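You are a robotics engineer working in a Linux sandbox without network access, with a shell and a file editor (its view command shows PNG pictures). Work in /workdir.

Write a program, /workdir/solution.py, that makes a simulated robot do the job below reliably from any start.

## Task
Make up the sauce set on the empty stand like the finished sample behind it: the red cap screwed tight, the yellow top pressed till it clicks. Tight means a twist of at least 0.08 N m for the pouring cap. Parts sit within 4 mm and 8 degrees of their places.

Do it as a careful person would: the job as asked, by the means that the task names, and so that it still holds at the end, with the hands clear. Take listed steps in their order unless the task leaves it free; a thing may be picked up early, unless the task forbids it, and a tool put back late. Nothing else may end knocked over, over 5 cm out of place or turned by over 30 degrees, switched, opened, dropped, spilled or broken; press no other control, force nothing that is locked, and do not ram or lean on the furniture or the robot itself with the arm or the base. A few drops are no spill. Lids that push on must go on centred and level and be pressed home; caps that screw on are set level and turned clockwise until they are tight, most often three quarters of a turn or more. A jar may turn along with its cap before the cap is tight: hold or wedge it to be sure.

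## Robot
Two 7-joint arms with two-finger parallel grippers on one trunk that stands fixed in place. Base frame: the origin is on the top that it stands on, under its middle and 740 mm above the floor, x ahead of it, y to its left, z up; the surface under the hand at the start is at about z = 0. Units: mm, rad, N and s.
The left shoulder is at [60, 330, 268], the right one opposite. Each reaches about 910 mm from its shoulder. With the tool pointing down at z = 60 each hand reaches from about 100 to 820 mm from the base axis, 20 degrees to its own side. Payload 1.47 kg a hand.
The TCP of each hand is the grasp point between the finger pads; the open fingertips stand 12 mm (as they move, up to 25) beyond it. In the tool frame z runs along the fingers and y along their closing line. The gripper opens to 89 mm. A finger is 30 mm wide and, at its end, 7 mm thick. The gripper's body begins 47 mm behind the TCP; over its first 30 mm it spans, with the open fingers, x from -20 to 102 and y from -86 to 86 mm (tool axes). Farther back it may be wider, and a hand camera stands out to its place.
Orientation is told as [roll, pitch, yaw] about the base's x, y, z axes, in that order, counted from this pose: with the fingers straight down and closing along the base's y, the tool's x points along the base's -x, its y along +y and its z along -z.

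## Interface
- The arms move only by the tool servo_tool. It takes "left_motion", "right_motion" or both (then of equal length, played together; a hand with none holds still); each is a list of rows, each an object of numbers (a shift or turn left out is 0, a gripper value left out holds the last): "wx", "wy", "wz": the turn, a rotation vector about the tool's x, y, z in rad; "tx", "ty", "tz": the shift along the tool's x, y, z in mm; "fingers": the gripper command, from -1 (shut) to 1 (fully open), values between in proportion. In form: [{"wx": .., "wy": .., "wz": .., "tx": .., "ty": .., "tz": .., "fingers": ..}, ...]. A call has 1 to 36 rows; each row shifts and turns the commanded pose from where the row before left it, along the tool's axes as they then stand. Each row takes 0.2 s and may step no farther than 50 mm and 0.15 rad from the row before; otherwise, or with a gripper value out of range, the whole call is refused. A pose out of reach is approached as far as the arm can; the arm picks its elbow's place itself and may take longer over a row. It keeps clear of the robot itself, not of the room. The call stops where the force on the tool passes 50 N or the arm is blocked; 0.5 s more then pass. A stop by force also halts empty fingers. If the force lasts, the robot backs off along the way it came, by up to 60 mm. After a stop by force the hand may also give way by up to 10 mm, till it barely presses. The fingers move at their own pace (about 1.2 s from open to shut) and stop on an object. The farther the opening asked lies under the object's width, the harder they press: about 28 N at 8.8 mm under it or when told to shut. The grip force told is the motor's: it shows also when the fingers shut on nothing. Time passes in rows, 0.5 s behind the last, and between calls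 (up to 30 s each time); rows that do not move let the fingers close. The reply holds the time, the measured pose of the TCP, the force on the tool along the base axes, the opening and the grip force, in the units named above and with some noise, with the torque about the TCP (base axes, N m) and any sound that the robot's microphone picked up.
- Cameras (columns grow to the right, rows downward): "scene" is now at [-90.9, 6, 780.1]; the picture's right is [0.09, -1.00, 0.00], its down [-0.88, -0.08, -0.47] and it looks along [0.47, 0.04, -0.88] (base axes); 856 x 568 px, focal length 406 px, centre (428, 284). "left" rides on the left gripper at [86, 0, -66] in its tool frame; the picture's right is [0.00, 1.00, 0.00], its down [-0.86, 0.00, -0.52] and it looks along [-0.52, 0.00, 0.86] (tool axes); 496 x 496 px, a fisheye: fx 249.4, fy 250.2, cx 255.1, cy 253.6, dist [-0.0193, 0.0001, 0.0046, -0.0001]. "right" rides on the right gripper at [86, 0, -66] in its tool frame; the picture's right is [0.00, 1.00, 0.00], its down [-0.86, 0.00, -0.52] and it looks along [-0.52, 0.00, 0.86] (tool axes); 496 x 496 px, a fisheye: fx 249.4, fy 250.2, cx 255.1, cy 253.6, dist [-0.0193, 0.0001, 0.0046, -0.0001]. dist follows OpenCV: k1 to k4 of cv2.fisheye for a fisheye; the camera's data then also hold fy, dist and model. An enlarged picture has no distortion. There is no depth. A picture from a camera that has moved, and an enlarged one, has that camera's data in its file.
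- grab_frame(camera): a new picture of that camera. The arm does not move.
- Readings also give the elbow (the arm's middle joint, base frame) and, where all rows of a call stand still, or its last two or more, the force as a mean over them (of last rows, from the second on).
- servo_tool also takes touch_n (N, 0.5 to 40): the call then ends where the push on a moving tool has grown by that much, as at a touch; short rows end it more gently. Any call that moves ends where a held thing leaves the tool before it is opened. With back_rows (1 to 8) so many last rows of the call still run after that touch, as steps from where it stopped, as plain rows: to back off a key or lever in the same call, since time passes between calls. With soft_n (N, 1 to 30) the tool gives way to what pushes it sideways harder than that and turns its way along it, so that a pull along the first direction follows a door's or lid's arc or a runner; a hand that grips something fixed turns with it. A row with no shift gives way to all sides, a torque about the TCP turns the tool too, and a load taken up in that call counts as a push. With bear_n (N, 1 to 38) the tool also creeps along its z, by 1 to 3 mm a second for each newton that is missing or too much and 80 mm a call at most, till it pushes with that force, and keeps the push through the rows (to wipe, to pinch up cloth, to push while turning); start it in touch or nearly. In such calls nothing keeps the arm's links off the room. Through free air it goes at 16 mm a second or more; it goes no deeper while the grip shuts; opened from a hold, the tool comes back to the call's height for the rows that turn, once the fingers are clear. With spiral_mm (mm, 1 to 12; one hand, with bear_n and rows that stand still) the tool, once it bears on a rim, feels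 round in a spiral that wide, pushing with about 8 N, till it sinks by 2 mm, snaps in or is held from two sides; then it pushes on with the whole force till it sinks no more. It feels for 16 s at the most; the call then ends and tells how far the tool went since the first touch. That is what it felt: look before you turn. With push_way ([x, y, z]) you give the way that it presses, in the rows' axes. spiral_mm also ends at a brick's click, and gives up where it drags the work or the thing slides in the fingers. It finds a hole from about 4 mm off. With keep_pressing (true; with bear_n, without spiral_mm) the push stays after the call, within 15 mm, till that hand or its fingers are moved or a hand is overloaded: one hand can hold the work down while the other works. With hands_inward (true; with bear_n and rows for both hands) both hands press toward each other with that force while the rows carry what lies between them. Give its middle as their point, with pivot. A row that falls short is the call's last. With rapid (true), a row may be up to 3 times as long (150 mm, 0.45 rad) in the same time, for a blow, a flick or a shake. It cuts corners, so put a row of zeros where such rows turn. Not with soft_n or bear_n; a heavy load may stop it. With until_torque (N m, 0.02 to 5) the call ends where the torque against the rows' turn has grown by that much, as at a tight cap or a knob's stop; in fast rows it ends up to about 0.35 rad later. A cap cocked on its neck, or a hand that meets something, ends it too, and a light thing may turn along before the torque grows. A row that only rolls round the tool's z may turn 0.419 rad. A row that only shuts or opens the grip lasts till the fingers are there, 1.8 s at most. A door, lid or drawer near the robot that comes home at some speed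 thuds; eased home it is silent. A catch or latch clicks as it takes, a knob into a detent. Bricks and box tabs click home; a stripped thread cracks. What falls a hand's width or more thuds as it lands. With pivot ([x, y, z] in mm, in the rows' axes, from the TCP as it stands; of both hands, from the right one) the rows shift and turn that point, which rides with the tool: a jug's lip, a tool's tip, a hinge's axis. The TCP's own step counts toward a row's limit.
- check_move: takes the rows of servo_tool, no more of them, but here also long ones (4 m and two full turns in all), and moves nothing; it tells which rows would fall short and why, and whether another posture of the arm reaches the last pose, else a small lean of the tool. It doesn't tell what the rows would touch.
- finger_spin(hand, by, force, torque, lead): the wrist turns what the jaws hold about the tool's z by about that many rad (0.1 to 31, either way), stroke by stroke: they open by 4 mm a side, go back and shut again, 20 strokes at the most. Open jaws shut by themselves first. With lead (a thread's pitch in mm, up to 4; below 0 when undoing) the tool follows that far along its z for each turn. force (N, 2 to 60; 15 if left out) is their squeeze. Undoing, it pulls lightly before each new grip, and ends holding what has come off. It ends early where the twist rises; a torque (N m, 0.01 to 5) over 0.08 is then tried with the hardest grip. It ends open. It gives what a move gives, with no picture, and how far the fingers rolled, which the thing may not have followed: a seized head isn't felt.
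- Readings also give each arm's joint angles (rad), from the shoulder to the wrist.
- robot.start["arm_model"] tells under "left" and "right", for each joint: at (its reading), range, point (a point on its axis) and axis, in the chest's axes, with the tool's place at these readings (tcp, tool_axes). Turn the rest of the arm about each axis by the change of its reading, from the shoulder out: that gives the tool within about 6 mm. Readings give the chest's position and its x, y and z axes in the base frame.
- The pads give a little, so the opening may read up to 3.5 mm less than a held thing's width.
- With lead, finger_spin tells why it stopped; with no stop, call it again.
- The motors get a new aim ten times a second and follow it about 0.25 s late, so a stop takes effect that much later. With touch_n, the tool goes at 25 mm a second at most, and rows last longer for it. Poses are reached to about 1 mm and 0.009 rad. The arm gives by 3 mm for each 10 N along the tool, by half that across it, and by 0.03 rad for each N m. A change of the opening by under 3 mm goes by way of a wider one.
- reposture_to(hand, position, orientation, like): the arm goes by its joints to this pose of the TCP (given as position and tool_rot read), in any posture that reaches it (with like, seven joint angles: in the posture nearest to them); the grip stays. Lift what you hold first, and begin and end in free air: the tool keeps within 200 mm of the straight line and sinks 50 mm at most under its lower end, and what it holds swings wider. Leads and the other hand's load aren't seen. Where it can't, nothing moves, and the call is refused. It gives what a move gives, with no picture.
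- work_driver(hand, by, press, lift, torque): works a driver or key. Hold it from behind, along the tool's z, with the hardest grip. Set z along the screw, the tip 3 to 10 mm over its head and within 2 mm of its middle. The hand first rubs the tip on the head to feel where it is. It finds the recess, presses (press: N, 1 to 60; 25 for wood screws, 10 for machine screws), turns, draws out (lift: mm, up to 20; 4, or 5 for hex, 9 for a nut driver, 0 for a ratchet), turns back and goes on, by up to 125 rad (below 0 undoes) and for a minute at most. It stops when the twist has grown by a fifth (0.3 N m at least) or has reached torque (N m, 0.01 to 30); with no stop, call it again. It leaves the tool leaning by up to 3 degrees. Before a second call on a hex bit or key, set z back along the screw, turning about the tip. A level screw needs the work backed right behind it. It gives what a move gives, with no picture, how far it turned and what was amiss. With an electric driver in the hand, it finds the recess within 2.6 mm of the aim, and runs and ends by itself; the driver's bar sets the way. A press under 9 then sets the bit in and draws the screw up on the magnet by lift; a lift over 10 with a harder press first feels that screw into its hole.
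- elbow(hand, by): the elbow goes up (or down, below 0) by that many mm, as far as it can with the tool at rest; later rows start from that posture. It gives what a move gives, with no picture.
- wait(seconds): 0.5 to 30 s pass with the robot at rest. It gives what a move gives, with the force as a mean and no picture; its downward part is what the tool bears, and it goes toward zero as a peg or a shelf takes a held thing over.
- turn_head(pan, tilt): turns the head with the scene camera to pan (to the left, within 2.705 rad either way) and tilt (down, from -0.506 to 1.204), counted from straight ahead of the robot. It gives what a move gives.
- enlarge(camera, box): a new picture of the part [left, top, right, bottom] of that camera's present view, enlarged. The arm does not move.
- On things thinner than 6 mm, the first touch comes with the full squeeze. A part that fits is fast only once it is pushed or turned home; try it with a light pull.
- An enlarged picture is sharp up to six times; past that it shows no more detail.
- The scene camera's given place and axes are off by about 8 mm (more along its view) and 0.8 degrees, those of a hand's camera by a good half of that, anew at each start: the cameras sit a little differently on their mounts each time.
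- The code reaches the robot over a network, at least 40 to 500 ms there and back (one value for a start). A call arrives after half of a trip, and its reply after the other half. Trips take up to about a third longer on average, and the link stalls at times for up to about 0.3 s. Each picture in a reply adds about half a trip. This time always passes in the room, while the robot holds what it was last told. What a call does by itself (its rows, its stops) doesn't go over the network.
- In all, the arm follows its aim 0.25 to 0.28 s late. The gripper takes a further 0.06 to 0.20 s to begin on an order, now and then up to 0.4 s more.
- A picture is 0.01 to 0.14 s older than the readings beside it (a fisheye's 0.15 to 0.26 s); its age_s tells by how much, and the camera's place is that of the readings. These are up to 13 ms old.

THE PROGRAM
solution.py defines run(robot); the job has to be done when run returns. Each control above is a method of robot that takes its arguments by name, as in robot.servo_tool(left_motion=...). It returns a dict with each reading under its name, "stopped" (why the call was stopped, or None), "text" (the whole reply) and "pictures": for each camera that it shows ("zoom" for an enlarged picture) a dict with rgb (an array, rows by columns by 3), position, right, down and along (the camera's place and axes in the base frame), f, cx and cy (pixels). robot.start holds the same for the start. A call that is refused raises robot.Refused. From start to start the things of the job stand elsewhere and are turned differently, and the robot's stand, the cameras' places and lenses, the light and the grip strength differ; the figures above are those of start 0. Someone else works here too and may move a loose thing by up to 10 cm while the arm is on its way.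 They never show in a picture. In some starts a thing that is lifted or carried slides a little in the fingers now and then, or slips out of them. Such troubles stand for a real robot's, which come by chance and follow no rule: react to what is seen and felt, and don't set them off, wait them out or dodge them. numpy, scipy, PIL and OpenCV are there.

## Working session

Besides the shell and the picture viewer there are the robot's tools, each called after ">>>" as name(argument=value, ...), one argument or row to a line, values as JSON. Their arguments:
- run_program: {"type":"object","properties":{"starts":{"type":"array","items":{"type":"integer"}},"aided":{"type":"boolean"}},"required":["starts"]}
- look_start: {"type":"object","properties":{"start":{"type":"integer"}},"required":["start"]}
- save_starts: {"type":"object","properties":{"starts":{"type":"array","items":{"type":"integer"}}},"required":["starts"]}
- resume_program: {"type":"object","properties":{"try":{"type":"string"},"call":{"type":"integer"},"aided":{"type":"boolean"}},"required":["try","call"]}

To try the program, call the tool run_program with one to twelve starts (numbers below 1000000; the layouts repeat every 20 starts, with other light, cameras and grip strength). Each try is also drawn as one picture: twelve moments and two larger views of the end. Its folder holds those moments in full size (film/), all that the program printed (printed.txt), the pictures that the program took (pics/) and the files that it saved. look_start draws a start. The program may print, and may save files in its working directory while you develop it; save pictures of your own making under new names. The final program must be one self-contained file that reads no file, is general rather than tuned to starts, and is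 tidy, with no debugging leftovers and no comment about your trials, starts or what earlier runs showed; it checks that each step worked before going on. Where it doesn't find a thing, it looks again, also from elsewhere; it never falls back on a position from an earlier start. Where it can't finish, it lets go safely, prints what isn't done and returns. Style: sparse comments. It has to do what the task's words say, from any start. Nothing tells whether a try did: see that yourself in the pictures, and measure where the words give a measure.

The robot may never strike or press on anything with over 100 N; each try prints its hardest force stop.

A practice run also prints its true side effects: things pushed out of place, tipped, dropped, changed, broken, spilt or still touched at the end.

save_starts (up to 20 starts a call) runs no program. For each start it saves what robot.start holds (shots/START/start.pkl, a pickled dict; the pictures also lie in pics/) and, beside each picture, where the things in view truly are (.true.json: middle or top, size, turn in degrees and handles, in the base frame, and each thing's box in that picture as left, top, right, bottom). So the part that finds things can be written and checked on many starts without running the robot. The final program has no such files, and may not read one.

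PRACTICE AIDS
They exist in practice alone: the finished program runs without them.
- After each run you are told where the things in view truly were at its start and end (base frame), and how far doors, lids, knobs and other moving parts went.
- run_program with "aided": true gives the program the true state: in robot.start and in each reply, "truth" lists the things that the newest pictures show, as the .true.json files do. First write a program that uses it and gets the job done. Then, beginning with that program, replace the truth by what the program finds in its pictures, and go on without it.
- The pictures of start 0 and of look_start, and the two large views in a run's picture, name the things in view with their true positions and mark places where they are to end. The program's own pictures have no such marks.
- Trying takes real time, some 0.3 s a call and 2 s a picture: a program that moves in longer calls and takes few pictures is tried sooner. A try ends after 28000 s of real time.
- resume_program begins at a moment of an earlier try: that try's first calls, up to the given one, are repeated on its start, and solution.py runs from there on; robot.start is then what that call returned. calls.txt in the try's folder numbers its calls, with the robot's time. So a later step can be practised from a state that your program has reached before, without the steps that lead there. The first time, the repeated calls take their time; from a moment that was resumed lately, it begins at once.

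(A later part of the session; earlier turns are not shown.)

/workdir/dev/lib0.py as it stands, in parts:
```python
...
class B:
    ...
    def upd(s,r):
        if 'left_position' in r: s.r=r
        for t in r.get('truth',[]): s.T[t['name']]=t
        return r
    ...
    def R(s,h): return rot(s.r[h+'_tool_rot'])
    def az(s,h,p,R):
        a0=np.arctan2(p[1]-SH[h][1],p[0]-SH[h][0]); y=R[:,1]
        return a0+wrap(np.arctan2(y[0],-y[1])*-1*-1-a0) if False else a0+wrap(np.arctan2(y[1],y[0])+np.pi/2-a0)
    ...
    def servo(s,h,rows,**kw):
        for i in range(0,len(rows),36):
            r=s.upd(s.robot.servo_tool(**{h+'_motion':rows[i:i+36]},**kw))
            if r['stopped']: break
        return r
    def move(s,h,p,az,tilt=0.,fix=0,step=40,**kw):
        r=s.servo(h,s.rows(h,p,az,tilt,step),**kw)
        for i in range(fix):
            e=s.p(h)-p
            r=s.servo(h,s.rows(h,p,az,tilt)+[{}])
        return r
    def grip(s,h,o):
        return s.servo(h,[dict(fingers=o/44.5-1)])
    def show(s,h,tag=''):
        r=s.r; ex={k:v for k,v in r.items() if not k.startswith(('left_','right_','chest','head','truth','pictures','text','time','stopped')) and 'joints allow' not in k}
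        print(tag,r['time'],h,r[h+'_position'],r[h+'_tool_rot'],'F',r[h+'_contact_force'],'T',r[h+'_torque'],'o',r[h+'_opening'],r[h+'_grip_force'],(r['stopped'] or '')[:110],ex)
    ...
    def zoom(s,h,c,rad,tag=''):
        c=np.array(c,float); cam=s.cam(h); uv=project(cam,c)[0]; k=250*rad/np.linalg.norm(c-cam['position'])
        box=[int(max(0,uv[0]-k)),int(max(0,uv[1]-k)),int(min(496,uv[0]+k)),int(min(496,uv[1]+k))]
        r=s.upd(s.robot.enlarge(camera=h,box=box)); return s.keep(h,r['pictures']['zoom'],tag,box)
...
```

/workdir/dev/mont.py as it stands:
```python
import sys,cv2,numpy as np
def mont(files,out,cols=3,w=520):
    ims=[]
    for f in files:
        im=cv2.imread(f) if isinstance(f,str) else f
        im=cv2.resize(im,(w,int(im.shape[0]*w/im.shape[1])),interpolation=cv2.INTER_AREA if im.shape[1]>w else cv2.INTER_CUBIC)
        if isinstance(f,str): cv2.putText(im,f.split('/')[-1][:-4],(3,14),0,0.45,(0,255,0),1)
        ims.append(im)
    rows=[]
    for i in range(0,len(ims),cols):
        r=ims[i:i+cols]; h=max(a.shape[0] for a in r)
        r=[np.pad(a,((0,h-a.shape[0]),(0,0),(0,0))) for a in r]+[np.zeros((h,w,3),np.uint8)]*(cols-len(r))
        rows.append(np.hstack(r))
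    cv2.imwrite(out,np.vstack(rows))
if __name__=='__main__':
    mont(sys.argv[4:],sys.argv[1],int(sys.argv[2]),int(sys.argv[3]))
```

```bash
cd /workdir; cat runs/006_start0/printed.txt | cut -c1-260; tail -3 runs/006_start0/calls.txt
```

```text
settled 0 [-0.1   0.3   0.54]
grip mustard pot 21.4 right [433.8, -170.7, 50.5] [0.002, 0.0, -1.466] F [0.5, 0.8, 0.3] T [0.01, 0.02, -0.01] o 39.6 27.3  {}
lifted 22.4 right [434.0, -172.8, 88.7] [0.002, 0.0, -1.466] F [0.3, -0.1, -1.3] T [0.01, 0.01, -0.04] o 39.6 27.9  {}
settled 2 [-0.12  0.12  1.14]
down mustard pot to 59.9 33.6 right [328.5, 45.5, 60.5] [-0.002, -0.004, -1.459] F [-0.1, 0.2, 0.9] T [0.05, -0.04, -0.01] o 39.6 27.8 stopped in row 7 (right hand): the force on the tool changed by as much as was asked; the commanded pose now l {}
{'name': 'mustard pot', 'centre': [328.0, 45.0, 33.0], 'size': [40.0, 40.0, 46.0], 'yaw': -32.0, 'tilt': 0, 'foot_top_z': [10.0, 56.0]}
settled 3 [-0.9   0.1  -0.28]
grip sauce bottle 51.8 right [259.2, -216.2, 54.7] [0.003, 0.0, -2.967] F [-0.9, -0.3, -0.3] T [0.0, 0.0, 0.0] o 46.0 26.6  {}
lifted 53.2 right [258.9, -217.6, 94.6] [0.002, -0.004, -2.965] F [0.8, -0.2, -2.3] T [-0.02, 0.0, 0.02] o 46.0 26.5  {}
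settled 3 [-0.78  0.01 -0.88]
down sauce bottle to 64.9 67.5 right [315.4, 176.3, 64.6] [0.003, 0.0, -1.457] F [-0.4, 0.0, -2.1] T [-0.03, -0.01, -0.02] o 46.0 26.4 stopped in row 7 (right hand): the force on the tool changed by as much as was asked; the commanded pose now l {}
{'name': 'sauce bottle', 'centre': [315.0, 177.0, 54.0], 'size': [48.0, 48.0, 87.0], 'yaw': 121.0, 'tilt': 0, 'foot_top_z': [10.0, 97.0]}
settled 1 [-0.1   0.3   0.36]
grip toothpick pot 90.7 left [469.0, 266.2, 50.9] [0.004, 0.004, 1.571] F [0.5, -0.7, 1.1] T [0.01, 0.0, 0.01] o 28.1 28.1  {}
lifted 91.7 left [467.3, 264.6, 91.2] [-0.005, -0.007, 1.571] F [0.0, -0.4, -0.1] T [-0.02, -0.01, 0.03] o 28.1 27.7  {}
settled 1 [ 0.22 -0.04 -0.24]
down toothpick pot to 60.7 102.4 left [335.4, -14.3, 61.0] [0.007, -0.003, 1.679] F [0.0, -0.3, 0.3] T [0.0, 0.02, -0.01] o 27.5 28.3 stopped in row 7 (left hand): the force on the tool changed by as much as was asked; the commanded pose now li {}
{'name': 'toothpick pot', 'centre': [335.0, -14.0, 43.0], 'size': [28.0, 28.0, 65.0], 'yaw': -8.0, 'tilt': 0, 'foot_top_z': [10.0, 75.0]}
settled 3 [-0.3 -0.2  0.2]
grip mustard pot lid 119.3 left [475.9, 97.7, 37.7] [-0.006, 0.0, -0.007] F [0.2, -0.7, -0.4] T [0.04, 0.0, -0.02] o 14.3 27.8  {}
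lifted 120.6 left [475.7, 97.1, 77.4] [0.002, -0.002, 0.002] F [-0.1, -0.3, -0.7] T [0.02, 0.0, 0.03] o 14.3 27.5  {}
settled 3 [ 0.38 -0.98 -0.  ]
down mustard pot lid to 86.9 134.7 left [330.2, 45.6, 86.8] [0.004, 0.003, 1.683] F [-1.1, -0.4, 0.8] T [-0.01, -0.02, 0.01] o 14.3 27.7 stopped in row 4 (left hand): the force on the tool changed by as much as was asked; the commanded pose now li {}
{'name': 'mustard pot lid', 'centre': [330.0, 46.0, 63.0], 'size': [41.0, 41.0, 27.0], 'yaw': 20.0, 'tilt': 0, 'foot_top_z': [49.0, 76.0]}
settled 2 [-0.3   0.2   0.28]
grip spice tin 149.7 left [352.8, 323.2, 52.5] [-0.002, 0.0, 1.576] F [0.5, -0.4, -0.6] T [-0.02, 0.03, -0.01] o 24.0 0.0  {}
lifted 150.7 left [351.7, 322.7, 92.2] [-0.005, 0.0, 1.565] F [0.4, -0.4, -1.1] T [0.02, 0.01, -0.03] o 24.0 0.0  {}
settled 1 [-0.02 -0.2   0.58]
down spice tin to 62.2 162.2 left [320.5, 109.8, 59.1] [0.005, 0.0, 1.683] F [0.4, -0.5, 0.3] T [-0.02, 0.01, -0.01] o 24.0 0.1  {}
{'name': 'spice tin', 'centre': [334.0, 389.0, 31.0], 'size': [36.0, 36.0, 61.0], 'yaw': 79.0, 'tilt': 0, 'foot_top_z': [0.0, 61.0]}
settled 3 [ 1.3  -2.1   2.92]
grip pouring cap 180.6 left [214.3, 162.2, 29.8] [0.007, 0.019, 3.135] F [0.2, -6.9, 25.2] T [0.62, -2.34, -0.53] o 33.5 27.9  {}
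lifted 181.7 left [207.5, 173.4, 54.5] [-0.005, -0.094, -3.119] F [0.6, 0.4, 0.1] T [-0.03, 0.02, 0.03] o 33.5 27.0  {}
settled 3 [ 0.32 -0.09  0.32]
down pouring cap to 111.4 194.3 left [314.3, 176.4, 126.4] [0.0, -0.003, -1.222] F [0.5, -0.8, -0.9] T [0.0, 0.0, 0.01] o 33.1 27.5 stopped in row 2 (left hand): the force on the tool changed by as much as was asked; the commanded pose now li {}
{'name': 'pouring cap', 'centre': [315.0, 175.0, 114.0], 'size': [34.0, 34.0, 34.0], 'yaw': 66.0, 'tilt': 1, 'foot_top_z': [97.0, 131.0]}
136 192.9 s grab_frame
137 194.3 s servo_tool
138 194.6 s enlarge
```

```bash
cd /workdir; python3 - <<'EOF'
import pickle,sys,cv2
sys.path.insert(0,'dev')
from mont import mont
S=pickle.load(open('runs/006_start0/e3.pkl','rb'))
Z=[s for s in S if s['box']]
print([(i,s['tag']) for i,s in enumerate(Z)])
mont([s['rgb'][:,:,::-1] for s in Z],'dev/m.png',8,200)
mont([Z[i]['rgb'][:,:,::-1] for i in (2,6,10,14,22,23)],'dev/m2.png',3,496)
EOF
```

```text
[(0, 'hover mustard pot'), (1, 'held mustard pot'), (2, 'over mustard pot'), (3, 'placed mustard pot'), (4, 'hover sauce bottle'), (5, 'held sauce bottle'), (6, 'over sauce bottle'), (7, 'placed sauce bottle'), (8, 'hover toothpick pot'), (9, 'held toothpick pot'), (10, 'over toothpick pot'), (11, 'placed toothpick pot'), (12, 'hover mustard pot lid'), (13, 'held mustard pot lid'), (14, 'over mustard pot lid'), (15, 'placed mustard pot lid'), (16, 'hover spice tin'), (17, 'held spice tin'), (18, 'over spice tin'), (19, 'placed spice tin'), (20, 'hover pouring cap'), (21, 'held pouring cap'), (22, 'over pouring cap'), (23, 'set cap')]
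```

View /workdir/dev/m.png

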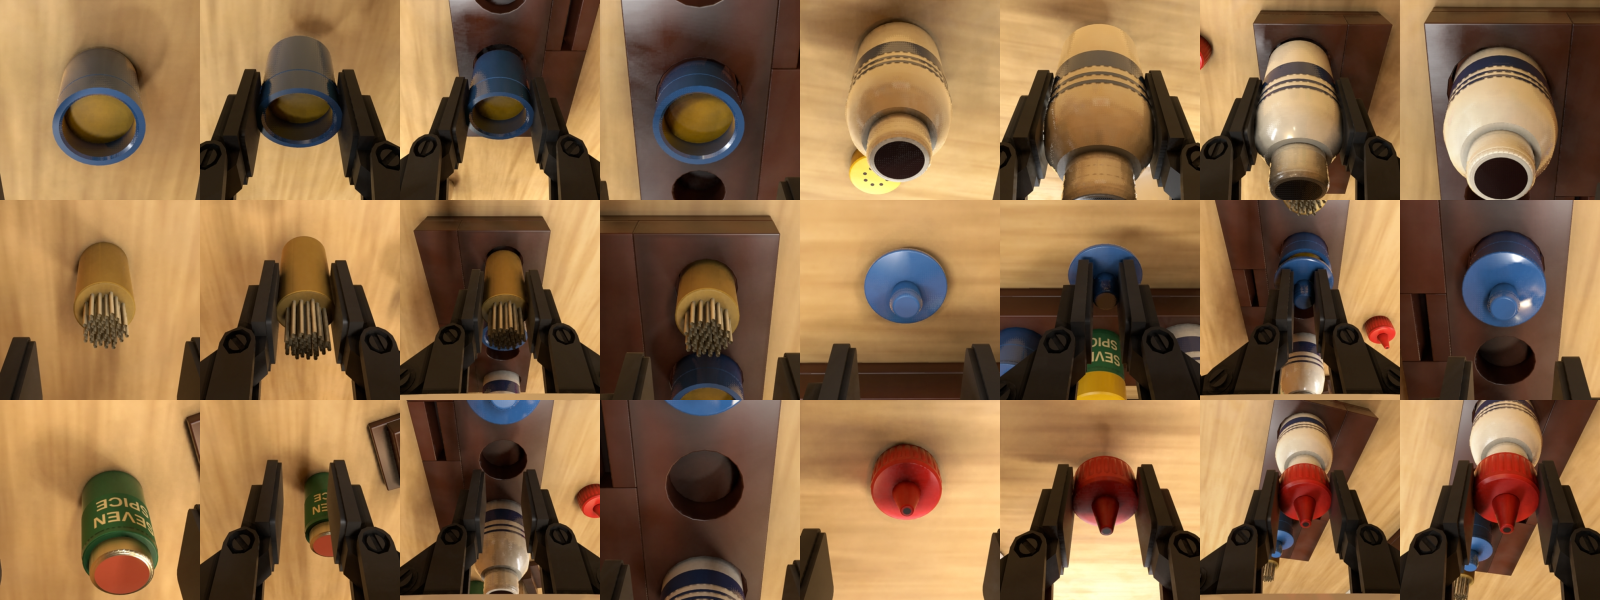

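View /workdir/dev/m2.png

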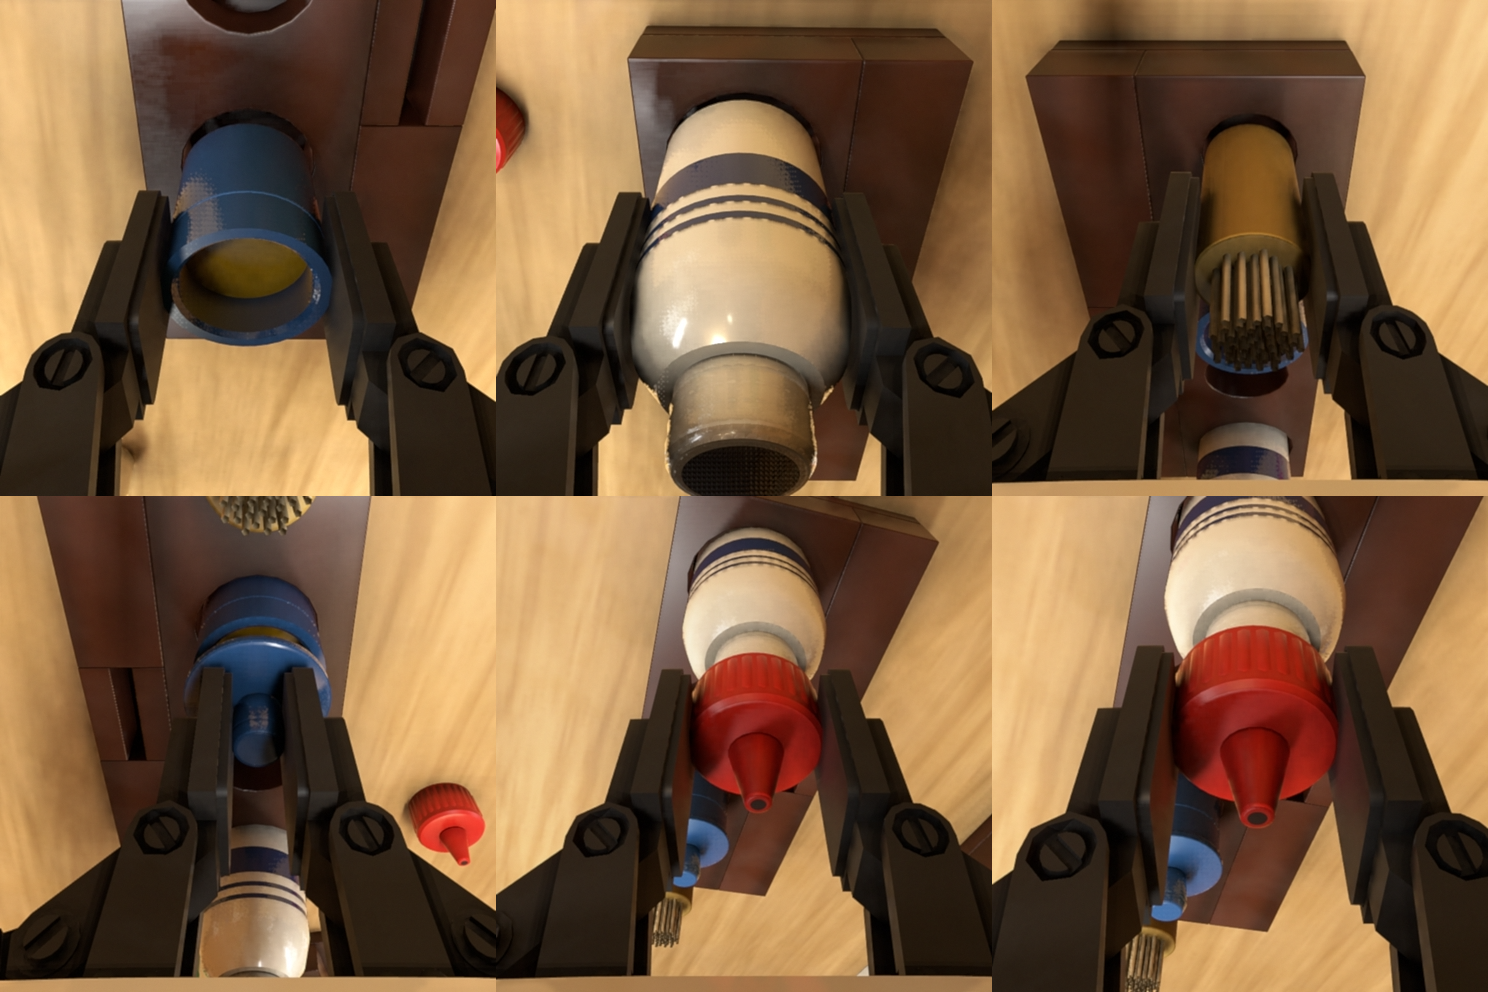

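```bash
cd /workdir; cat > dev/e4.py <<'EOF'
D=np.radians
def run(robot):
    b=B(robot); h='left'
    def tr(): print('   ',[(b.T[n]['centre'],b.T[n]['yaw'],b.T[n]['tilt']) for n in ('pouring cap','sauce bottle','sauce stand') if n in b.T])
    p=b.p(h)+[0,0,3]; az=D(110); b.move(h,p,az); p=p+[0,2.2,0]; b.move(h,p,az); b.show(h,'shifted')
    b.move(h,p-[0,0,22],az,step=3,touch_n=4); b.show(h,'down'); b.zoom(h,b.p(h)+[0,0,-25],45); tr()
    b.servo(h,[{}]*3,bear_n=10,spiral_mm=3); b.show(h,'spiral'); print(b.r['text'][-400:]); b.zoom(h,b.p(h)+[0,0,-25],45); tr()
    for i in range(6):
        b.servo(h,[dict(wz=0.14)]*6,bear_n=10,until_torque=0.15); b.show(h,'turn'); b.zoom(h,b.p(h)+[0,0,-25],45); tr()
        if b.r['stopped']: print(b.r['stopped'])
EOF
cat dev/lib0.py dev/e4.py > solution.py
```

```text
(no output)
```

>>> resume_program(
  try="runs/006_start0",
  call=138,
  aided=true,
)

```text
start 0: the program ran to its end; ended at 232 s after 18 calls; force stops 0; side effects: set pourer is still touched; picture: runs/007_start0/film.png
truly, at the start (base frame, mm): sauce stand middle [340.0, 87.0, 15.0], turned -84.0 degrees; sauce bottle middle [260.0, -216.0, 44.0], turned 34.0 degrees; spice tin middle [353.0, 323.0, 31.0], turned 80.0 degrees; mustard pot middle [434.0, -171.0, 23.0], turned -32.0 degrees; toothpick pot middle [469.0, 266.0, 33.0], turned -18.0 degrees; table number sign middle [261.0, 344.0, 66.0], turned -68.0 degrees; mustard pot lid middle [476.0, 98.0, 14.0], turned -76.0 degrees; pouring cap middle [213.0, 164.0, 17.0], turned -40.0 degrees; shaker top middle [178.0, -215.0, 7.0], turned 169.0 degrees; sample mustard pot lid middle [564.0, 30.0, 63.0], turned -90.0 degrees; sample toothpick pot middle [564.0, -30.0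, 43.0], turned -90.0 degrees; sample pouring cap middle [564.0, 162.0, 101.0], turned -90.0 degrees; sample shaker top middle [564.0, 94.0, 69.0], turned 0.0 degrees; sample mustard pot middle [564.0, 30.0, 33.0], turned -90.0 degrees; sign holder middle [261.0, 344.0, 12.0], turned -68.0 degrees; sample card middle [580.0, -180.0, 35.0], turned -90.0 degrees
truly, at the end (base frame, mm): sauce stand middle [342.0, 88.0, 15.0], turned -84.0 degrees; sauce bottle middle [318.0, 178.0, 54.0], turned 134.0 degrees; spice tin middle [334.0, 389.0, 31.0], turned 79.0 degrees; mustard pot middle [330.0, 46.0, 33.0], turned -32.0 degrees; toothpick pot middle [336.0, -13.0, 43.0], turned -8.0 degrees; table number sign middle [261.0, 344.0, 66.0], turned -68.0 degrees; mustard pot lid middle [331.0, 46.0, 63.0], turned 20.0 degrees; pouring cap middle [318.0, 178.0, 105.0], turned 137.0 degrees; shaker top middle [178.0, -215.0, 7.0], turned 169.0 degrees; sign holder middle [261.0, 344.0, 12.0], turned -68.0 degrees; sample pouring cap middle [564.0, 162.0, 101.0], turned -90.0 degrees; sample sauce bottle middle [564.0, 162.0, 54.0], turned -90.0 degrees; sample shaker top middle [564.0, 94.0, 69.0], turned 0.0 degrees; sample spice tin middle [564.0, 94.0, 41.0], turned 0.0 degrees; sample mustard pot lid middle [564.0, 30.0, 63.0], turned -90.0 degrees; sample mustard pot middle [564.0, 30.0, 33.0], turned -90.0 degrees
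shifted 196.8 left [314.4, 179.1, 129.3] [0.0, -0.003, -1.22] F [0.2, -0.1, -0.7] T [0.02, 0.0, 0.03] o 32.9 28.2  {}
down 198.7 left [315.5, 178.8, 119.9] [-0.002, -0.003, -1.222] F [-1.2, -0.3, 0.2] T [-0.05, 0.02, 0.02] o 32.9 27.5 stopped in row 5 (left hand): the force on the tool changed by as much as was asked; the commanded pose now li {}
    [([316.0, 178.0, 107.0], 66.0, 1), ([315.0, 178.0, 54.0], 120.0, 1), ([340.0, 88.0, 15.0], -84.0, 0)]
spiral 216.6 left [316.8, 178.8, 118.9] [0.0, 0.003, -1.224] F [-2.1, 2.6, 7.3] T [0.18, 0.03, 0.0] o 32.9 27.8  {'the left tool went since the first touch': [1.1, -0.1, -0.8]}
g: 60.7
right_grip_force: 0.0
right_joint angles: [-0.003, -0.735, -0.141, 2.559, -0.103, 1.316, -0.079]
right_elbow: [-97.9, -338.6, 518.5]
left joints allow a turn about the tool's z of: [6.283, -1.396]
the left tool went since the first touch: [1.1, -0.1, -0.8]
chest position: [0.1, -0.0, 267.9]
chest axes: [[1.0, 0.0, 0.0001], [0.0, 1.0, 0.0], [-0.0001, 0.0, 1.0]]
head pan, tilt: [0.087, 1.08]
    [([317.0, 177.0, 107.0], 65.0, 1), ([317.0, 178.0, 54.0], 136.0, 1), ([341.0, 88.0, 15.0], -84.0, 0)]
turn 219.1 left [317.9, 177.6, 118.7] [-0.001, 0.004, -2.056] F [-2.6, 2.5, 9.1] T [0.03, 0.15, -0.01] o 32.9 27.8  {}
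    [([317.0, 177.0, 107.0], 18.0, 1), ([317.0, 177.0, 54.0], 135.0, 1), ([341.0, 88.0, 15.0], -84.0, 0)]
turn 221.6 left [318.1, 177.7, 118.0] [0.004, 0.001, -2.887] F [0.0, 1.7, 10.1] T [-0.02, 0.18, 0.01] o 32.9 28.2  {}
    [([317.0, 177.0, 106.0], -30.0, 0), ([317.0, 177.0, 54.0], 135.0, 0), ([341.0, 88.0, 15.0], -84.0, 0)]
turn 224.0 left [318.1, 176.7, 117.6] [0.002, 0.003, 2.553] F [-0.7, 0.2, 10.7] T [-0.07, 0.15, 0.01] o 32.9 27.9  {}
    [([317.0, 177.0, 106.0], -79.0, 0), ([317.0, 177.0, 54.0], 135.0, 0), ([341.0, 88.0, 15.0], -84.0, 0)]
turn 226.5 left [317.6, 176.5, 117.2] [0.003, 0.005, 1.712] F [-3.6, -2.4, 10.1] T [-0.11, 0.22, 0.04] o 32.9 28.6  {}
    [([317.0, 178.0, 105.0], -127.0, 0), ([317.0, 178.0, 53.0], 134.0, 0), ([341.0, 88.0, 15.0], -84.0, 0)]
turn 229.2 left [316.7, 177.0, 116.8] [0.0, 0.003, 0.868] F [-2.7, -1.0, 8.8] T [0.07, 0.25, 0.02] o 32.9 27.9  {}
    [([317.0, 178.0, 105.0], -175.0, 0), ([317.0, 178.0, 54.0], 134.0, 0), ([341.0, 88.0, 15.0], -84.0, 0)]
turn 231.7 left [317.1, 177.9, 116.4] [0.0, 0.007, 0.028] F [-4.1, 1.1, 10.8] T [0.06, 0.13, 0.01] o 32.9 28.4  {}
    [([318.0, 178.0, 105.0], 137.0, 0), ([318.0, 178.0, 54.0], 134.0, 0), ([342.0, 88.0, 15.0], -84.0, 0)]
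```

```bash
cd /workdir; cat runs/007*/printed.txt | cut -c1-300
```

```text
shifted 196.8 left [314.4, 179.1, 129.3] [0.0, -0.003, -1.22] F [0.2, -0.1, -0.7] T [0.02, 0.0, 0.03] o 32.9 28.2  {}
down 198.7 left [315.5, 178.8, 119.9] [-0.002, -0.003, -1.222] F [-1.2, -0.3, 0.2] T [-0.05, 0.02, 0.02] o 32.9 27.5 stopped in row 5 (left hand): the force on the tool changed by as much as was asked; the commanded pose now li {}
    [([316.0, 178.0, 107.0], 66.0, 1), ([315.0, 178.0, 54.0], 120.0, 1), ([340.0, 88.0, 15.0], -84.0, 0)]
spiral 216.6 left [316.8, 178.8, 118.9] [0.0, 0.003, -1.224] F [-2.1, 2.6, 7.3] T [0.18, 0.03, 0.0] o 32.9 27.8  {'the left tool went since the first touch': [1.1, -0.1, -0.8]}
g: 60.7
right_grip_force: 0.0
right_joint angles: [-0.003, -0.735, -0.141, 2.559, -0.103, 1.316, -0.079]
right_elbow: [-97.9, -338.6, 518.5]
left joints allow a turn about the tool's z of: [6.283, -1.396]
the left tool went since the first touch: [1.1, -0.1, -0.8]
chest position: [0.1, -0.0, 267.9]
chest axes: [[1.0, 0.0, 0.0001], [0.0, 1.0, 0.0], [-0.0001, 0.0, 1.0]]
head pan, tilt: [0.087, 1.08]
    [([317.0, 177.0, 107.0], 65.0, 1), ([317.0, 178.0, 54.0], 136.0, 1), ([341.0, 88.0, 15.0], -84.0, 0)]
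turn 219.1 left [317.9, 177.6, 118.7] [-0.001, 0.004, -2.056] F [-2.6, 2.5, 9.1] T [0.03, 0.15, -0.01] o 32.9 27.8  {}
    [([317.0, 177.0, 107.0], 18.0, 1), ([317.0, 177.0, 54.0], 135.0, 1), ([341.0, 88.0, 15.0], -84.0, 0)]
turn 221.6 left [318.1, 177.7, 118.0] [0.004, 0.001, -2.887] F [0.0, 1.7, 10.1] T [-0.02, 0.18, 0.01] o 32.9 28.2  {}
    [([317.0, 177.0, 106.0], -30.0, 0), ([317.0, 177.0, 54.0], 135.0, 0), ([341.0, 88.0, 15.0], -84.0, 0)]
turn 224.0 left [318.1, 176.7, 117.6] [0.002, 0.003, 2.553] F [-0.7, 0.2, 10.7] T [-0.07, 0.15, 0.01] o 32.9 27.9  {}
    [([317.0, 177.0, 106.0], -79.0, 0), ([317.0, 177.0, 54.0], 135.0, 0), ([341.0, 88.0, 15.0], -84.0, 0)]
turn 226.5 left [317.6, 176.5, 117.2] [0.003, 0.005, 1.712] F [-3.6, -2.4, 10.1] T [-0.11, 0.22, 0.04] o 32.9 28.6  {}
    [([317.0, 178.0, 105.0], -127.0, 0), ([317.0, 178.0, 53.0], 134.0, 0), ([341.0, 88.0, 15.0], -84.0, 0)]
turn 229.2 left [316.7, 177.0, 116.8] [0.0, 0.003, 0.868] F [-2.7, -1.0, 8.8] T [0.07, 0.25, 0.02] o 32.9 27.9  {}
    [([317.0, 178.0, 105.0], -175.0, 0), ([317.0, 178.0, 54.0], 134.0, 0), ([341.0, 88.0, 15.0], -84.0, 0)]
turn 231.7 left [317.1, 177.9, 116.4] [0.0, 0.007, 0.028] F [-4.1, 1.1, 10.8] T [0.06, 0.13, 0.01] o 32.9 28.4  {}
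    [([318.0, 178.0, 105.0], 137.0, 0), ([318.0, 178.0, 54.0], 134.0, 0), ([342.0, 88.0, 15.0], -84.0, 0)]
```

```bash
cd /workdir; cat > dev/e4.py <<'EOF'
D=np.radians
def run(robot):
    b=B(robot); h='left'
    def tr(): print('   ',[(b.T[n]['centre'],b.T[n]['yaw'],b.T[n]['tilt']) for n in ('pouring cap','sauce bottle','sauce stand') if n in b.T])
    def look(): b.zoom(h,b.p(h)+[0,0,-25],45); tr()
    p=b.p(h)+[0,0,3]; az=D(110); b.move(h,p,az); p=p+[0,2.2,0]; b.move(h,p,az)
    b.move(h,p-[0,0,22],az,step=3,touch_n=4); b.show(h,'down')
    for k in range(3):
        b.servo(h,[dict(wz=0.2)]*25,bear_n=10,until_torque=0.1); b.show(h,'turn'); look()
        if b.r['stopped']: print(b.r['stopped']); break
        b.grip(h,46); b.show(h,'open'); b.servo(h,[dict(wz=-0.4)]*12+[dict(wz=-0.2)]); b.show(h,'back'); b.grip(h,22); b.show(h,'shut')
    b.upd(robot.wait(seconds=1)); b.show(h,'wait')
    for F in (10,20,30):
      for i in range(3):
        b.servo(h,[dict(wz=0.03)]*2+[{}]*5,bear_n=F,keep_pressing=True); b.show(h,'step %d'%F)
      look()
    b.grip(h,46); b.move(h,b.p(h)+[0,0,60],b.az(h,b.p(h),b.R(h))); look()
EOF
cat dev/lib0.py dev/e4.py > solution.py
```

```text
(no output)
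```

>>> resume_program(
  try="runs/006_start0",
  call=138,
  aided=true,
)

```text
start 0: the program ran to its end; ended at 254 s after 31 calls; force stops 0; side effects: none; picture: runs/008_start0/film.png
truly, at the start (base frame, mm): sauce stand middle [340.0, 87.0, 15.0], turned -84.0 degrees; sauce bottle middle [260.0, -216.0, 44.0], turned 34.0 degrees; spice tin middle [353.0, 323.0, 31.0], turned 80.0 degrees; mustard pot middle [434.0, -171.0, 23.0], turned -32.0 degrees; toothpick pot middle [469.0, 266.0, 33.0], turned -18.0 degrees; table number sign middle [261.0, 344.0, 66.0], turned -68.0 degrees; mustard pot lid middle [476.0, 98.0, 14.0], turned -76.0 degrees; pouring cap middle [213.0, 164.0, 17.0], turned -40.0 degrees; shaker top middle [178.0, -215.0, 7.0], turned 169.0 degrees; sample mustard pot lid middle [564.0, 30.0, 63.0], turned -90.0 degrees; sample toothpick pot middle [564.0, -30.0, 43.0], turned -90.0 degrees; sample pouring cap middle [564.0, 162.0, 101.0], turned -90.0 degrees; sample shaker top middle [564.0, 94.0, 69.0], turned 0.0 degrees; sample mustard pot middle [564.0, 30.0, 33.0], turned -90.0 degrees; sign holder middle [261.0, 344.0, 12.0], turned -68.0 degrees; sample card middle [580.0, -180.0, 35.0], turned -90.0 degrees
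truly, at the end (base frame, mm): sauce stand middle [342.0, 87.0, 15.0], turned -84.0 degrees; sauce bottle middle [317.0, 177.0, 54.0], turned 114.0 degrees; spice tin middle [334.0, 389.0, 31.0], turned 79.0 degrees; mustard pot middle [330.0, 45.0, 33.0], turned -32.0 degrees; toothpick pot middle [336.0, -14.0, 43.0], turned -8.0 degrees; table number sign middle [261.0, 344.0, 66.0], turned -68.0 degrees; mustard pot lid middle [331.0, 46.0, 63.0], turned 20.0 degrees; pouring cap middle [317.0, 177.0, 102.0], turned 149.0 degrees; shaker top middle [178.0, -215.0, 7.0], turned 169.0 degrees; sign holder middle [261.0, 344.0, 12.0], turned -68.0 degrees; sample pouring cap middle [564.0, 162.0, 101.0], turned -90.0 degrees; sample sauce bottle middle [564.0, 162.0, 54.0], turned -90.0 degrees; sample shaker top middle [564.0, 94.0, 69.0], turned 0.0 degrees; sample spice tin middle [564.0, 94.0, 41.0], turned 0.0 degrees; sample mustard pot lid middle [564.0, 30.0, 63.0], turned -90.0 degrees; sample mustard pot middle [564.0, 30.0, 33.0], turned -90.0 degrees
78.0, 54.0], 119.0, 1), ([341.0, 88.0, 15.0], -84.0, 0)]
open 220.0 left [316.3, 178.1, 111.1] [0.0, 0.003, 0.063] F [0.3, 0.6, 0.1] T [0.01, -0.01, -0.02] o 46.5 0.1  {}
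back 223.4 left [316.1, 178.9, 106.8] [-0.002, 0.005, -1.217] F [0.9, -0.5, 0.4] T [-0.02, -0.01, 0.01] o 46.5 0.0  {}
shut 225.0 left [315.7, 179.0, 106.6] [-0.002, 0.005, -1.22] F [0.1, -0.6, -0.2] T [0.01, -0.01, -0.01] o 33.6 28.1  {}
turn 226.7 left [316.5, 178.5, 106.4] [-0.005, -0.002, -1.791] F [-1.1, 0.6, 0.4] T [-0.03, 0.06, 0.01] o 33.6 27.4 stopped in row 4 (left hand): the torque grew by the amount asked; the commanded pose is now the measured one {}
    [([316.0, 178.0, 102.0], -180.0, 0), ([316.0, 178.0, 54.0], 118.0, 0), ([341.0, 88.0, 15.0], -84.0, 0)]
stopped in row 4 (left hand): the torque grew by the amount asked; the commanded pose is now the measured one
wait 229.0 left [316.6, 178.5, 106.4] [-0.003, 0.0, -1.791] F [0.1, -0.9, 0.2] T [-0.05, 0.07, -0.02] o 33.6 28.0  {}
step 10 231.2 left [317.1, 178.3, 106.6] [-0.005, 0.0, -1.848] F [-3.2, 2.2, 11.0] T [0.05, 0.09, 0.08] o 33.6 27.2  {}
step 10 233.4 left [317.1, 178.3, 106.5] [-0.004, 0.0, -1.909] F [-2.7, 2.8, 9.1] T [0.08, 0.09, 0.05] o 33.6 28.0  {}
step 10 235.6 left [317.2, 178.4, 106.4] [-0.002, -0.003, -1.971] F [-3.4, 1.2, 11.9] T [0.02, 0.09, 0.03] o 33.6 27.9  {}
    [([317.0, 178.0, 102.0], 170.0, 0), ([317.0, 178.0, 54.0], 117.0, 0), ([341.0, 88.0, 15.0], -84.0, 0)]
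step 20 238.3 left [317.6, 178.2, 106.3] [-0.003, -0.004, -2.031] F [-8.1, 2.0, 18.8] T [0.03, 0.23, 0.03] o 33.6 28.1  {}
step 20 240.6 left [318.3, 178.1, 106.2] [-0.005, -0.007, -2.089] F [-6.6, 2.2, 19.1] T [0.05, 0.25, 0.02] o 33.6 28.1  {}
step 20 242.8 left [318.1, 177.7, 106.1] [-0.002, -0.002, -2.15] F [-7.0, 4.8, 21.4] T [0.1, 0.19, 0.07] o 33.3 27.8  {}
    [([317.0, 177.0, 102.0], 160.0, 0), ([317.0, 177.0, 54.0], 117.0, 0), ([341.0, 88.0, 15.0], -84.0, 0)]
step 30 245.4 left [318.8, 177.2, 106.2] [-0.003, -0.002, -2.208] F [-8.9, 5.1, 31.7] T [0.12, 0.37, 0.09] o 33.3 27.7  {}
step 30 247.7 left [319.2, 177.1, 106.1] [-0.002, -0.004, -2.269] F [-10.4, 4.9, 31.6] T [0.14, 0.38, 0.05] o 33.3 28.1  {}
step 30 249.9 left [319.0, 177.3, 105.9] [0.004, 0.002, -2.332] F [-7.5, 4.3, 29.6] T [0.18, 0.23, 0.04] o 33.3 28.9  {}
    [([318.0, 177.0, 102.0], 150.0, 0), ([318.0, 177.0, 53.0], 115.0, 0), ([342.0, 87.0, 15.0], -84.0, 0)]
    [([317.0, 177.0, 102.0], 149.0, 0), ([317.0, 177.0, 54.0], 114.0, 0), ([342.0, 87.0, 15.0], -84.0, 0)]
```

```bash
cd /workdir; head -5 runs/008*/printed.txt | cut -c1-300; head -8 runs/008*/calls.txt; ls runs/008*/pics | head -20
```

```text
down 198.7 left [315.1, 178.9, 119.6] [0.0, -0.004, -1.222] F [-0.9, 0.2, 0.5] T [0.05, 0.0, -0.01] o 33.3 27.5 stopped in row 5 (left hand): the force on the tool changed by as much as was asked; the commanded pose now li {}
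turn 204.6 left [315.7, 177.8, 117.3] [-0.002, 0.007, 0.063] F [-4.2, -0.3, 9.9] T [0.04, 0.11, 0.01] o 33.3 28.0  {}
    [([317.0, 178.0, 105.0], 139.0, 1), ([316.0, 178.0, 54.0], 120.0, 1), ([340.0, 88.0, 15.0], -84.0, 0)]
open 206.9 left [315.6, 177.8, 117.3] [-0.002, 0.007, 0.063] F [0.2, -0.2, 0.3] T [0.01, 0.0, 0.0] o 45.5 0.0  {}
back 210.3 left [316.2, 179.3, 113.5] [-0.004, 0.002, -1.216] F [-0.6, 0.0, -0.4] T [-0.01, -0.04, -0.04] o 45.5 0.1  {}
1 7.9 s servo_tool
2 10.4 s servo_tool
3 11.8 s servo_tool
4 14.8 s servo_tool
5 16.4 s servo_tool
6 17.9 s servo_tool
7 18.3 s enlarge
8 19.6 s servo_tool
167_zoom.json
167_zoom.png
173_zoom.json
173_zoom.png
179_zoom.json
179_zoom.png
184_zoom.json
184_zoom.png
190_zoom.json
190_zoom.png
194_zoom.json
194_zoom.png
199_zoom.json
199_zoom.png
202_zoom.json
202_zoom.png
```

```bash
cd /workdir; cat > dev/e4.py <<'EOF'
D=np.radians
def run(robot):
    b=B(robot); h='left'
    def tr(): print('   ',[(b.T[n]['centre'],b.T[n]['yaw'],b.T[n]['tilt']) for n in ('pouring cap','sauce bottle','sauce stand') if n in b.T])
    def look(): b.zoom(h,b.p(h)+[0,0,-25],45); tr()
    p=b.p(h)+[0,0,3]; az=D(110); b.move(h,p,az); p=p+[0,2.2,0]; b.move(h,p,az)
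    b.move(h,p-[0,0,22],az,step=3,touch_n=4); b.show(h,'down')
    for k in range(2):
        b.servo(h,[dict(wz=0.25)]*20,bear_n=8,soft_n=2); b.show(h,'turn'); look()
        p=b.p(h)
        b.servo(h,[dict(tz=-2.4)]); b.show(h,'eased')
        b.grip(h,46); b.servo(h,[dict(wz=-0.4)]*12+[dict(wz=-0.2)]); b.show(h,'back'); b.move(h,p,b.az(h,b.p(h),b.R(h))); b.grip(h,22); b.show(h,'shut')
    for i in range(16):
        b.servo(h,[dict(wz=0.1)]*2+[{}]*6,bear_n=25,soft_n=2,keep_pressing=True); b.show(h,'step'); tr()
    look()
    b.grip(h,46); b.move(h,b.p(h)+[0,0,60],b.az(h,b.p(h),b.R(h))); look()
EOF
cat dev/lib0.py dev/e4.py > solution.py
```

```text
(no output)
```

>>> resume_program(
  try="runs/006_start0",
  call=138,
  aided=true,
)

```text
start 0: the program ran to its end; ended at 269 s after 37 calls; force stops 0; side effects: none; picture: runs/009_start0/film.png
truly, at the start (base frame, mm): sauce stand middle [340.0, 87.0, 15.0], turned -84.0 degrees; sauce bottle middle [260.0, -216.0, 44.0], turned 34.0 degrees; spice tin middle [353.0, 323.0, 31.0], turned 80.0 degrees; mustard pot middle [434.0, -171.0, 23.0], turned -32.0 degrees; toothpick pot middle [469.0, 266.0, 33.0], turned -18.0 degrees; table number sign middle [261.0, 344.0, 66.0], turned -68.0 degrees; mustard pot lid middle [476.0, 98.0, 14.0], turned -76.0 degrees; pouring cap middle [213.0, 164.0, 17.0], turned -40.0 degrees; shaker top middle [178.0, -215.0, 7.0], turned 169.0 degrees; sample mustard pot lid middle [564.0, 30.0, 63.0], turned -90.0 degrees; sample toothpick pot middle [564.0, -30.0, 43.0], turned -90.0 degrees; sample pouring cap middle [564.0, 162.0, 101.0], turned -90.0 degrees; sample shaker top middle [564.0, 94.0, 69.0], turned 0.0 degrees; sample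 mustard pot middle [564.0, 30.0, 33.0], turned -90.0 degrees; sign holder middle [261.0, 344.0, 12.0], turned -68.0 degrees; sample card middle [580.0, -180.0, 35.0], turned -90.0 degrees
truly, at the end (base frame, mm): sauce stand middle [340.0, 87.0, 15.0], turned -84.0 degrees; sauce bottle middle [314.0, 176.0, 54.0], turned 79.0 degrees; spice tin middle [334.0, 389.0, 31.0], turned 79.0 degrees; mustard pot middle [329.0, 45.0, 33.0], turned -32.0 degrees; toothpick pot middle [335.0, -14.0, 43.0], turned -8.0 degrees; table number sign middle [261.0, 344.0, 66.0], turned -68.0 degrees; mustard pot lid middle [330.0, 46.0, 63.0], turned 20.0 degrees; pouring cap middle [314.0, 176.0, 101.0], turned 36.0 degrees; shaker top middle [178.0, -215.0, 7.0], turned 169.0 degrees; sign holder middle [261.0, 344.0, 12.0], turned -68.0 degrees; sample pouring cap middle [564.0, 162.0, 101.0], turned -90.0 degrees; sample sauce bottle middle [564.0, 162.0, 54.0], turned -90.0 degrees; sample shaker top middle [564.0, 94.0, 69.0], turned 0.0 degrees; sample spice tin middle [564.0, 94.0, 41.0], turned 0.0 degrees; sample mustard pot lid middle [564.0, 30.0, 63.0], turned -90.0 degrees; sample mustard pot middle [564.0, 30.0, 33.0], turned -90.0 degrees
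 178.0, 53.0], 108.0, 0), ([341.0, 88.0, 15.0], -84.0, 0)]
step 243.9 left [314.0, 176.9, 107.9] [0.002, 0.002, -2.618] F [-0.8, 0.4, 23.8] T [0.07, -0.02, 0.0] o 33.1 28.2  {}
    [([316.0, 178.0, 102.0], 135.0, 0), ([316.0, 178.0, 53.0], 108.0, 0), ([341.0, 88.0, 15.0], -84.0, 0)]
step 246.3 left [313.7, 177.1, 107.7] [0.0, 0.007, -2.815] F [0.0, 0.8, 24.7] T [0.02, -0.07, 0.0] o 33.1 27.8  {}
    [([316.0, 178.0, 102.0], 124.0, 0), ([316.0, 178.0, 53.0], 108.0, 0), ([341.0, 88.0, 15.0], -84.0, 0)]
step 248.8 left [313.6, 177.4, 107.4] [0.0, 0.008, -3.013] F [-0.1, 0.6, 25.8] T [0.03, -0.06, 0.01] o 33.1 28.0  {}
    [([316.0, 178.0, 102.0], 113.0, 0), ([316.0, 178.0, 53.0], 108.0, 0), ([341.0, 88.0, 15.0], -84.0, 0)]
step 251.2 left [314.0, 177.6, 107.0] [-0.002, 0.005, 3.068] F [-1.3, 0.3, 25.7] T [0.03, -0.04, -0.02] o 33.1 27.8  {}
    [([316.0, 177.0, 101.0], 101.0, 0), ([316.0, 177.0, 53.0], 107.0, 0), ([341.0, 88.0, 15.0], -84.0, 0)]
step 253.7 left [314.0, 177.8, 106.8] [-0.004, 0.007, 2.871] F [0.7, 3.5, 26.0] T [0.05, -0.01, 0.01] o 33.1 27.7  {}
    [([316.0, 177.0, 101.0], 90.0, 0), ([316.0, 177.0, 53.0], 107.0, 0), ([341.0, 88.0, 15.0], -84.0, 0)]
step 256.1 left [313.9, 178.3, 106.6] [-0.002, 0.007, 2.67] F [0.6, 0.7, 24.5] T [0.02, -0.06, 0.03] o 33.1 27.5  {}
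    [([316.0, 177.0, 101.0], 78.0, 0), ([316.0, 177.0, 53.0], 107.0, 0), ([341.0, 87.0, 15.0], -84.0, 0)]
step 258.5 left [314.2, 178.7, 106.0] [0.0, 0.004, 2.466] F [0.3, -0.1, 24.5] T [-0.02, -0.03, 0.01] o 33.1 28.2  {}
    [([316.0, 177.0, 101.0], 67.0, 0), ([316.0, 177.0, 53.0], 107.0, 0), ([341.0, 87.0, 15.0], -84.0, 0)]
step 260.9 left [314.4, 178.6, 105.9] [0.0, 0.007, 2.278] F [0.6, 0.4, 24.8] T [0.04, 0.06, -0.01] o 33.1 28.0  {}
    [([316.0, 177.0, 101.0], 56.0, 0), ([316.0, 177.0, 53.0], 98.0, 0), ([341.0, 87.0, 15.0], -84.0, 0)]
step 263.3 left [314.9, 178.1, 105.9] [0.002, 0.005, 2.084] F [0.1, 0.9, 25.0] T [0.0, 0.0, 0.04] o 33.1 27.9  {}
    [([316.0, 176.0, 101.0], 45.0, 0), ([316.0, 176.0, 53.0], 87.0, 0), ([341.0, 87.0, 15.0], -84.0, 0)]
step 265.7 left [314.8, 178.0, 105.9] [0.002, 0.004, 1.894] F [-0.4, 1.1, 24.9] T [-0.11, -0.01, 0.02] o 33.1 28.4  {}
    [([315.0, 176.0, 101.0], 34.0, 0), ([315.0, 176.0, 53.0], 77.0, 0), ([341.0, 87.0, 15.0], -84.0, 0)]
    [([315.0, 176.0, 101.0], 34.0, 0), ([315.0, 176.0, 53.0], 77.0, 0), ([341.0, 87.0, 15.0], -84.0, 0)]
    [([314.0, 176.0, 101.0], 36.0, 0), ([314.0, 176.0, 54.0], 79.0, 0), ([340.0, 87.0, 15.0], -84.0, 0)]
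```

```bash
cd /workdir; head -28 runs/009*/printed.txt | cut -c1-200
```

```text
down 198.7 left [315.1, 178.9, 119.6] [0.0, -0.004, -1.222] F [-0.9, 0.2, 0.5] T [0.05, 0.0, -0.01] o 33.3 27.5 stopped in row 5 (left hand): the force on the tool changed by as much as was asked; the
turn 203.6 left [314.4, 177.8, 117.2] [0.003, 0.002, 0.063] F [-3.7, 0.4, 9.8] T [0.02, 0.13, 0.0] o 33.3 28.0  {}
    [([316.0, 178.0, 105.0], 139.0, 0), ([316.0, 178.0, 54.0], 119.0, 0), ([340.0, 88.0, 15.0], -84.0, 0)]
eased 205.2 left [313.5, 178.5, 117.3] [0.003, 0.0, 0.063] F [1.3, -1.2, 2.4] T [-0.13, -0.13, 0.01] o 33.3 27.8  {}
back 209.9 left [313.8, 177.9, 116.4] [-0.005, 0.01, -1.211] F [-0.9, 0.8, 0.2] T [0.02, 0.01, -0.01] o 46.3 0.2  {}
shut 212.5 left [314.7, 177.1, 116.4] [0.0, 0.0, -1.215] F [0.9, 0.5, 0.8] T [-0.03, 0.01, -0.01] o 34.2 28.1  {}
turn 217.4 left [315.7, 177.4, 113.7] [-0.009, -0.011, 0.064] F [-0.1, 0.1, 6.7] T [-0.02, 0.03, 0.0] o 34.2 28.0  {}
    [([315.0, 177.0, 103.0], -148.0, 1), ([315.0, 177.0, 54.0], 110.0, 1), ([340.0, 88.0, 15.0], -84.0, 0)]
eased 218.9 left [314.6, 177.6, 113.7] [-0.007, -0.007, 0.064] F [1.0, -0.8, 3.8] T [-0.01, -0.01, 0.0] o 34.2 27.8  {}
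back 224.2 left [313.2, 179.0, 112.9] [0.003, -0.005, -1.211] F [-0.3, -0.2, 1.1] T [-0.01, 0.01, 0.02] o 46.3 0.0  {}
shut 226.8 left [316.3, 176.9, 113.4] [-0.002, -0.004, -1.216] F [-0.8, -0.5, 1.4] T [-0.02, 0.02, 0.0] o 33.7 28.1  {}
step 229.2 left [315.3, 176.0, 110.3] [0.005, 0.002, -1.421] F [-0.1, 1.6, 22.6] T [0.03, 0.02, -0.01] o 33.1 27.8  {}
    [([315.0, 178.0, 102.0], -156.0, 0), ([315.0, 178.0, 53.0], 108.0, 0), ([340.0, 88.0, 15.0], -84.0, 0)]
step 231.6 left [315.1, 176.0, 109.9] [0.0, 0.002, -1.614] F [-0.9, -0.1, 23.1] T [0.01, -0.03, -0.01] o 33.1 27.6  {}
    [([315.0, 178.0, 102.0], -167.0, 0), ([315.0, 178.0, 53.0], 108.0, 0), ([340.0, 88.0, 15.0], -84.0, 0)]
step 234.2 left [314.9, 175.7, 109.4] [0.0, 0.002, -1.813] F [0.0, 1.9, 26.7] T [0.11, 0.02, -0.01] o 33.1 27.9  {}
    [([315.0, 178.0, 102.0], -179.0, 0), ([315.0, 178.0, 53.0], 108.0, 0), ([340.0, 88.0, 15.0], -84.0, 0)]
step 236.6 left [314.5, 175.8, 109.2] [0.002, 0.004, -2.016] F [-2.1, 1.3, 23.4] T [0.06, 0.06, 0.01] o 33.1 27.6  {}
    [([315.0, 178.0, 102.0], 170.0, 0), ([315.0, 178.0, 53.0], 108.0, 0), ([340.0, 88.0, 15.0], -84.0, 0)]
step 239.0 left [314.3, 176.3, 108.6] [0.002, 0.0, -2.215] F [-1.9, -0.4, 24.6] T [0.07, -0.02, 0.05] o 33.1 28.5  {}
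    [([316.0, 178.0, 102.0], 158.0, 0), ([316.0, 178.0, 53.0], 108.0, 0), ([341.0, 88.0, 15.0], -84.0, 0)]
step 241.5 left [314.3, 176.4, 108.1] [-0.003, 0.0, -2.415] F [-1.4, -0.8, 26.3] T [0.02, -0.03, 0.01] o 33.1 27.6  {}
    [([316.0, 178.0, 102.0], 147.0, 0), ([316.0, 178.0, 53.0], 108.0, 0), ([341.0, 88.0, 15.0], -84.0, 0)]
step 243.9 left [314.0, 176.9, 107.9] [0.002, 0.002, -2.618] F [-0.8, 0.4, 23.8] T [0.07, -0.02, 0.0] o 33.1 28.2  {}
    [([316.0, 178.0, 102.0], 135.0, 0), ([316.0, 178.0, 53.0], 108.0, 0), ([341.0, 88.0, 15.0], -84.0, 0)]
step 246.3 left [313.7, 177.1, 107.7] [0.0, 0.007, -2.815] F [0.0, 0.8, 24.7] T [0.02, -0.07, 0.0] o 33.1 27.8  {}
    [([316.0, 178.0, 102.0], 124.0, 0), ([316.0, 178.0, 53.0], 108.0, 0), ([341.0, 88.0, 15.0], -84.0, 0)]
step 248.8 left [313.6, 177.4, 107.4] [0.0, 0.008, -3.013] F [-0.1, 0.6, 25.8] T [0.03, -0.06, 0.01] o 33.1 28.0  {}
```

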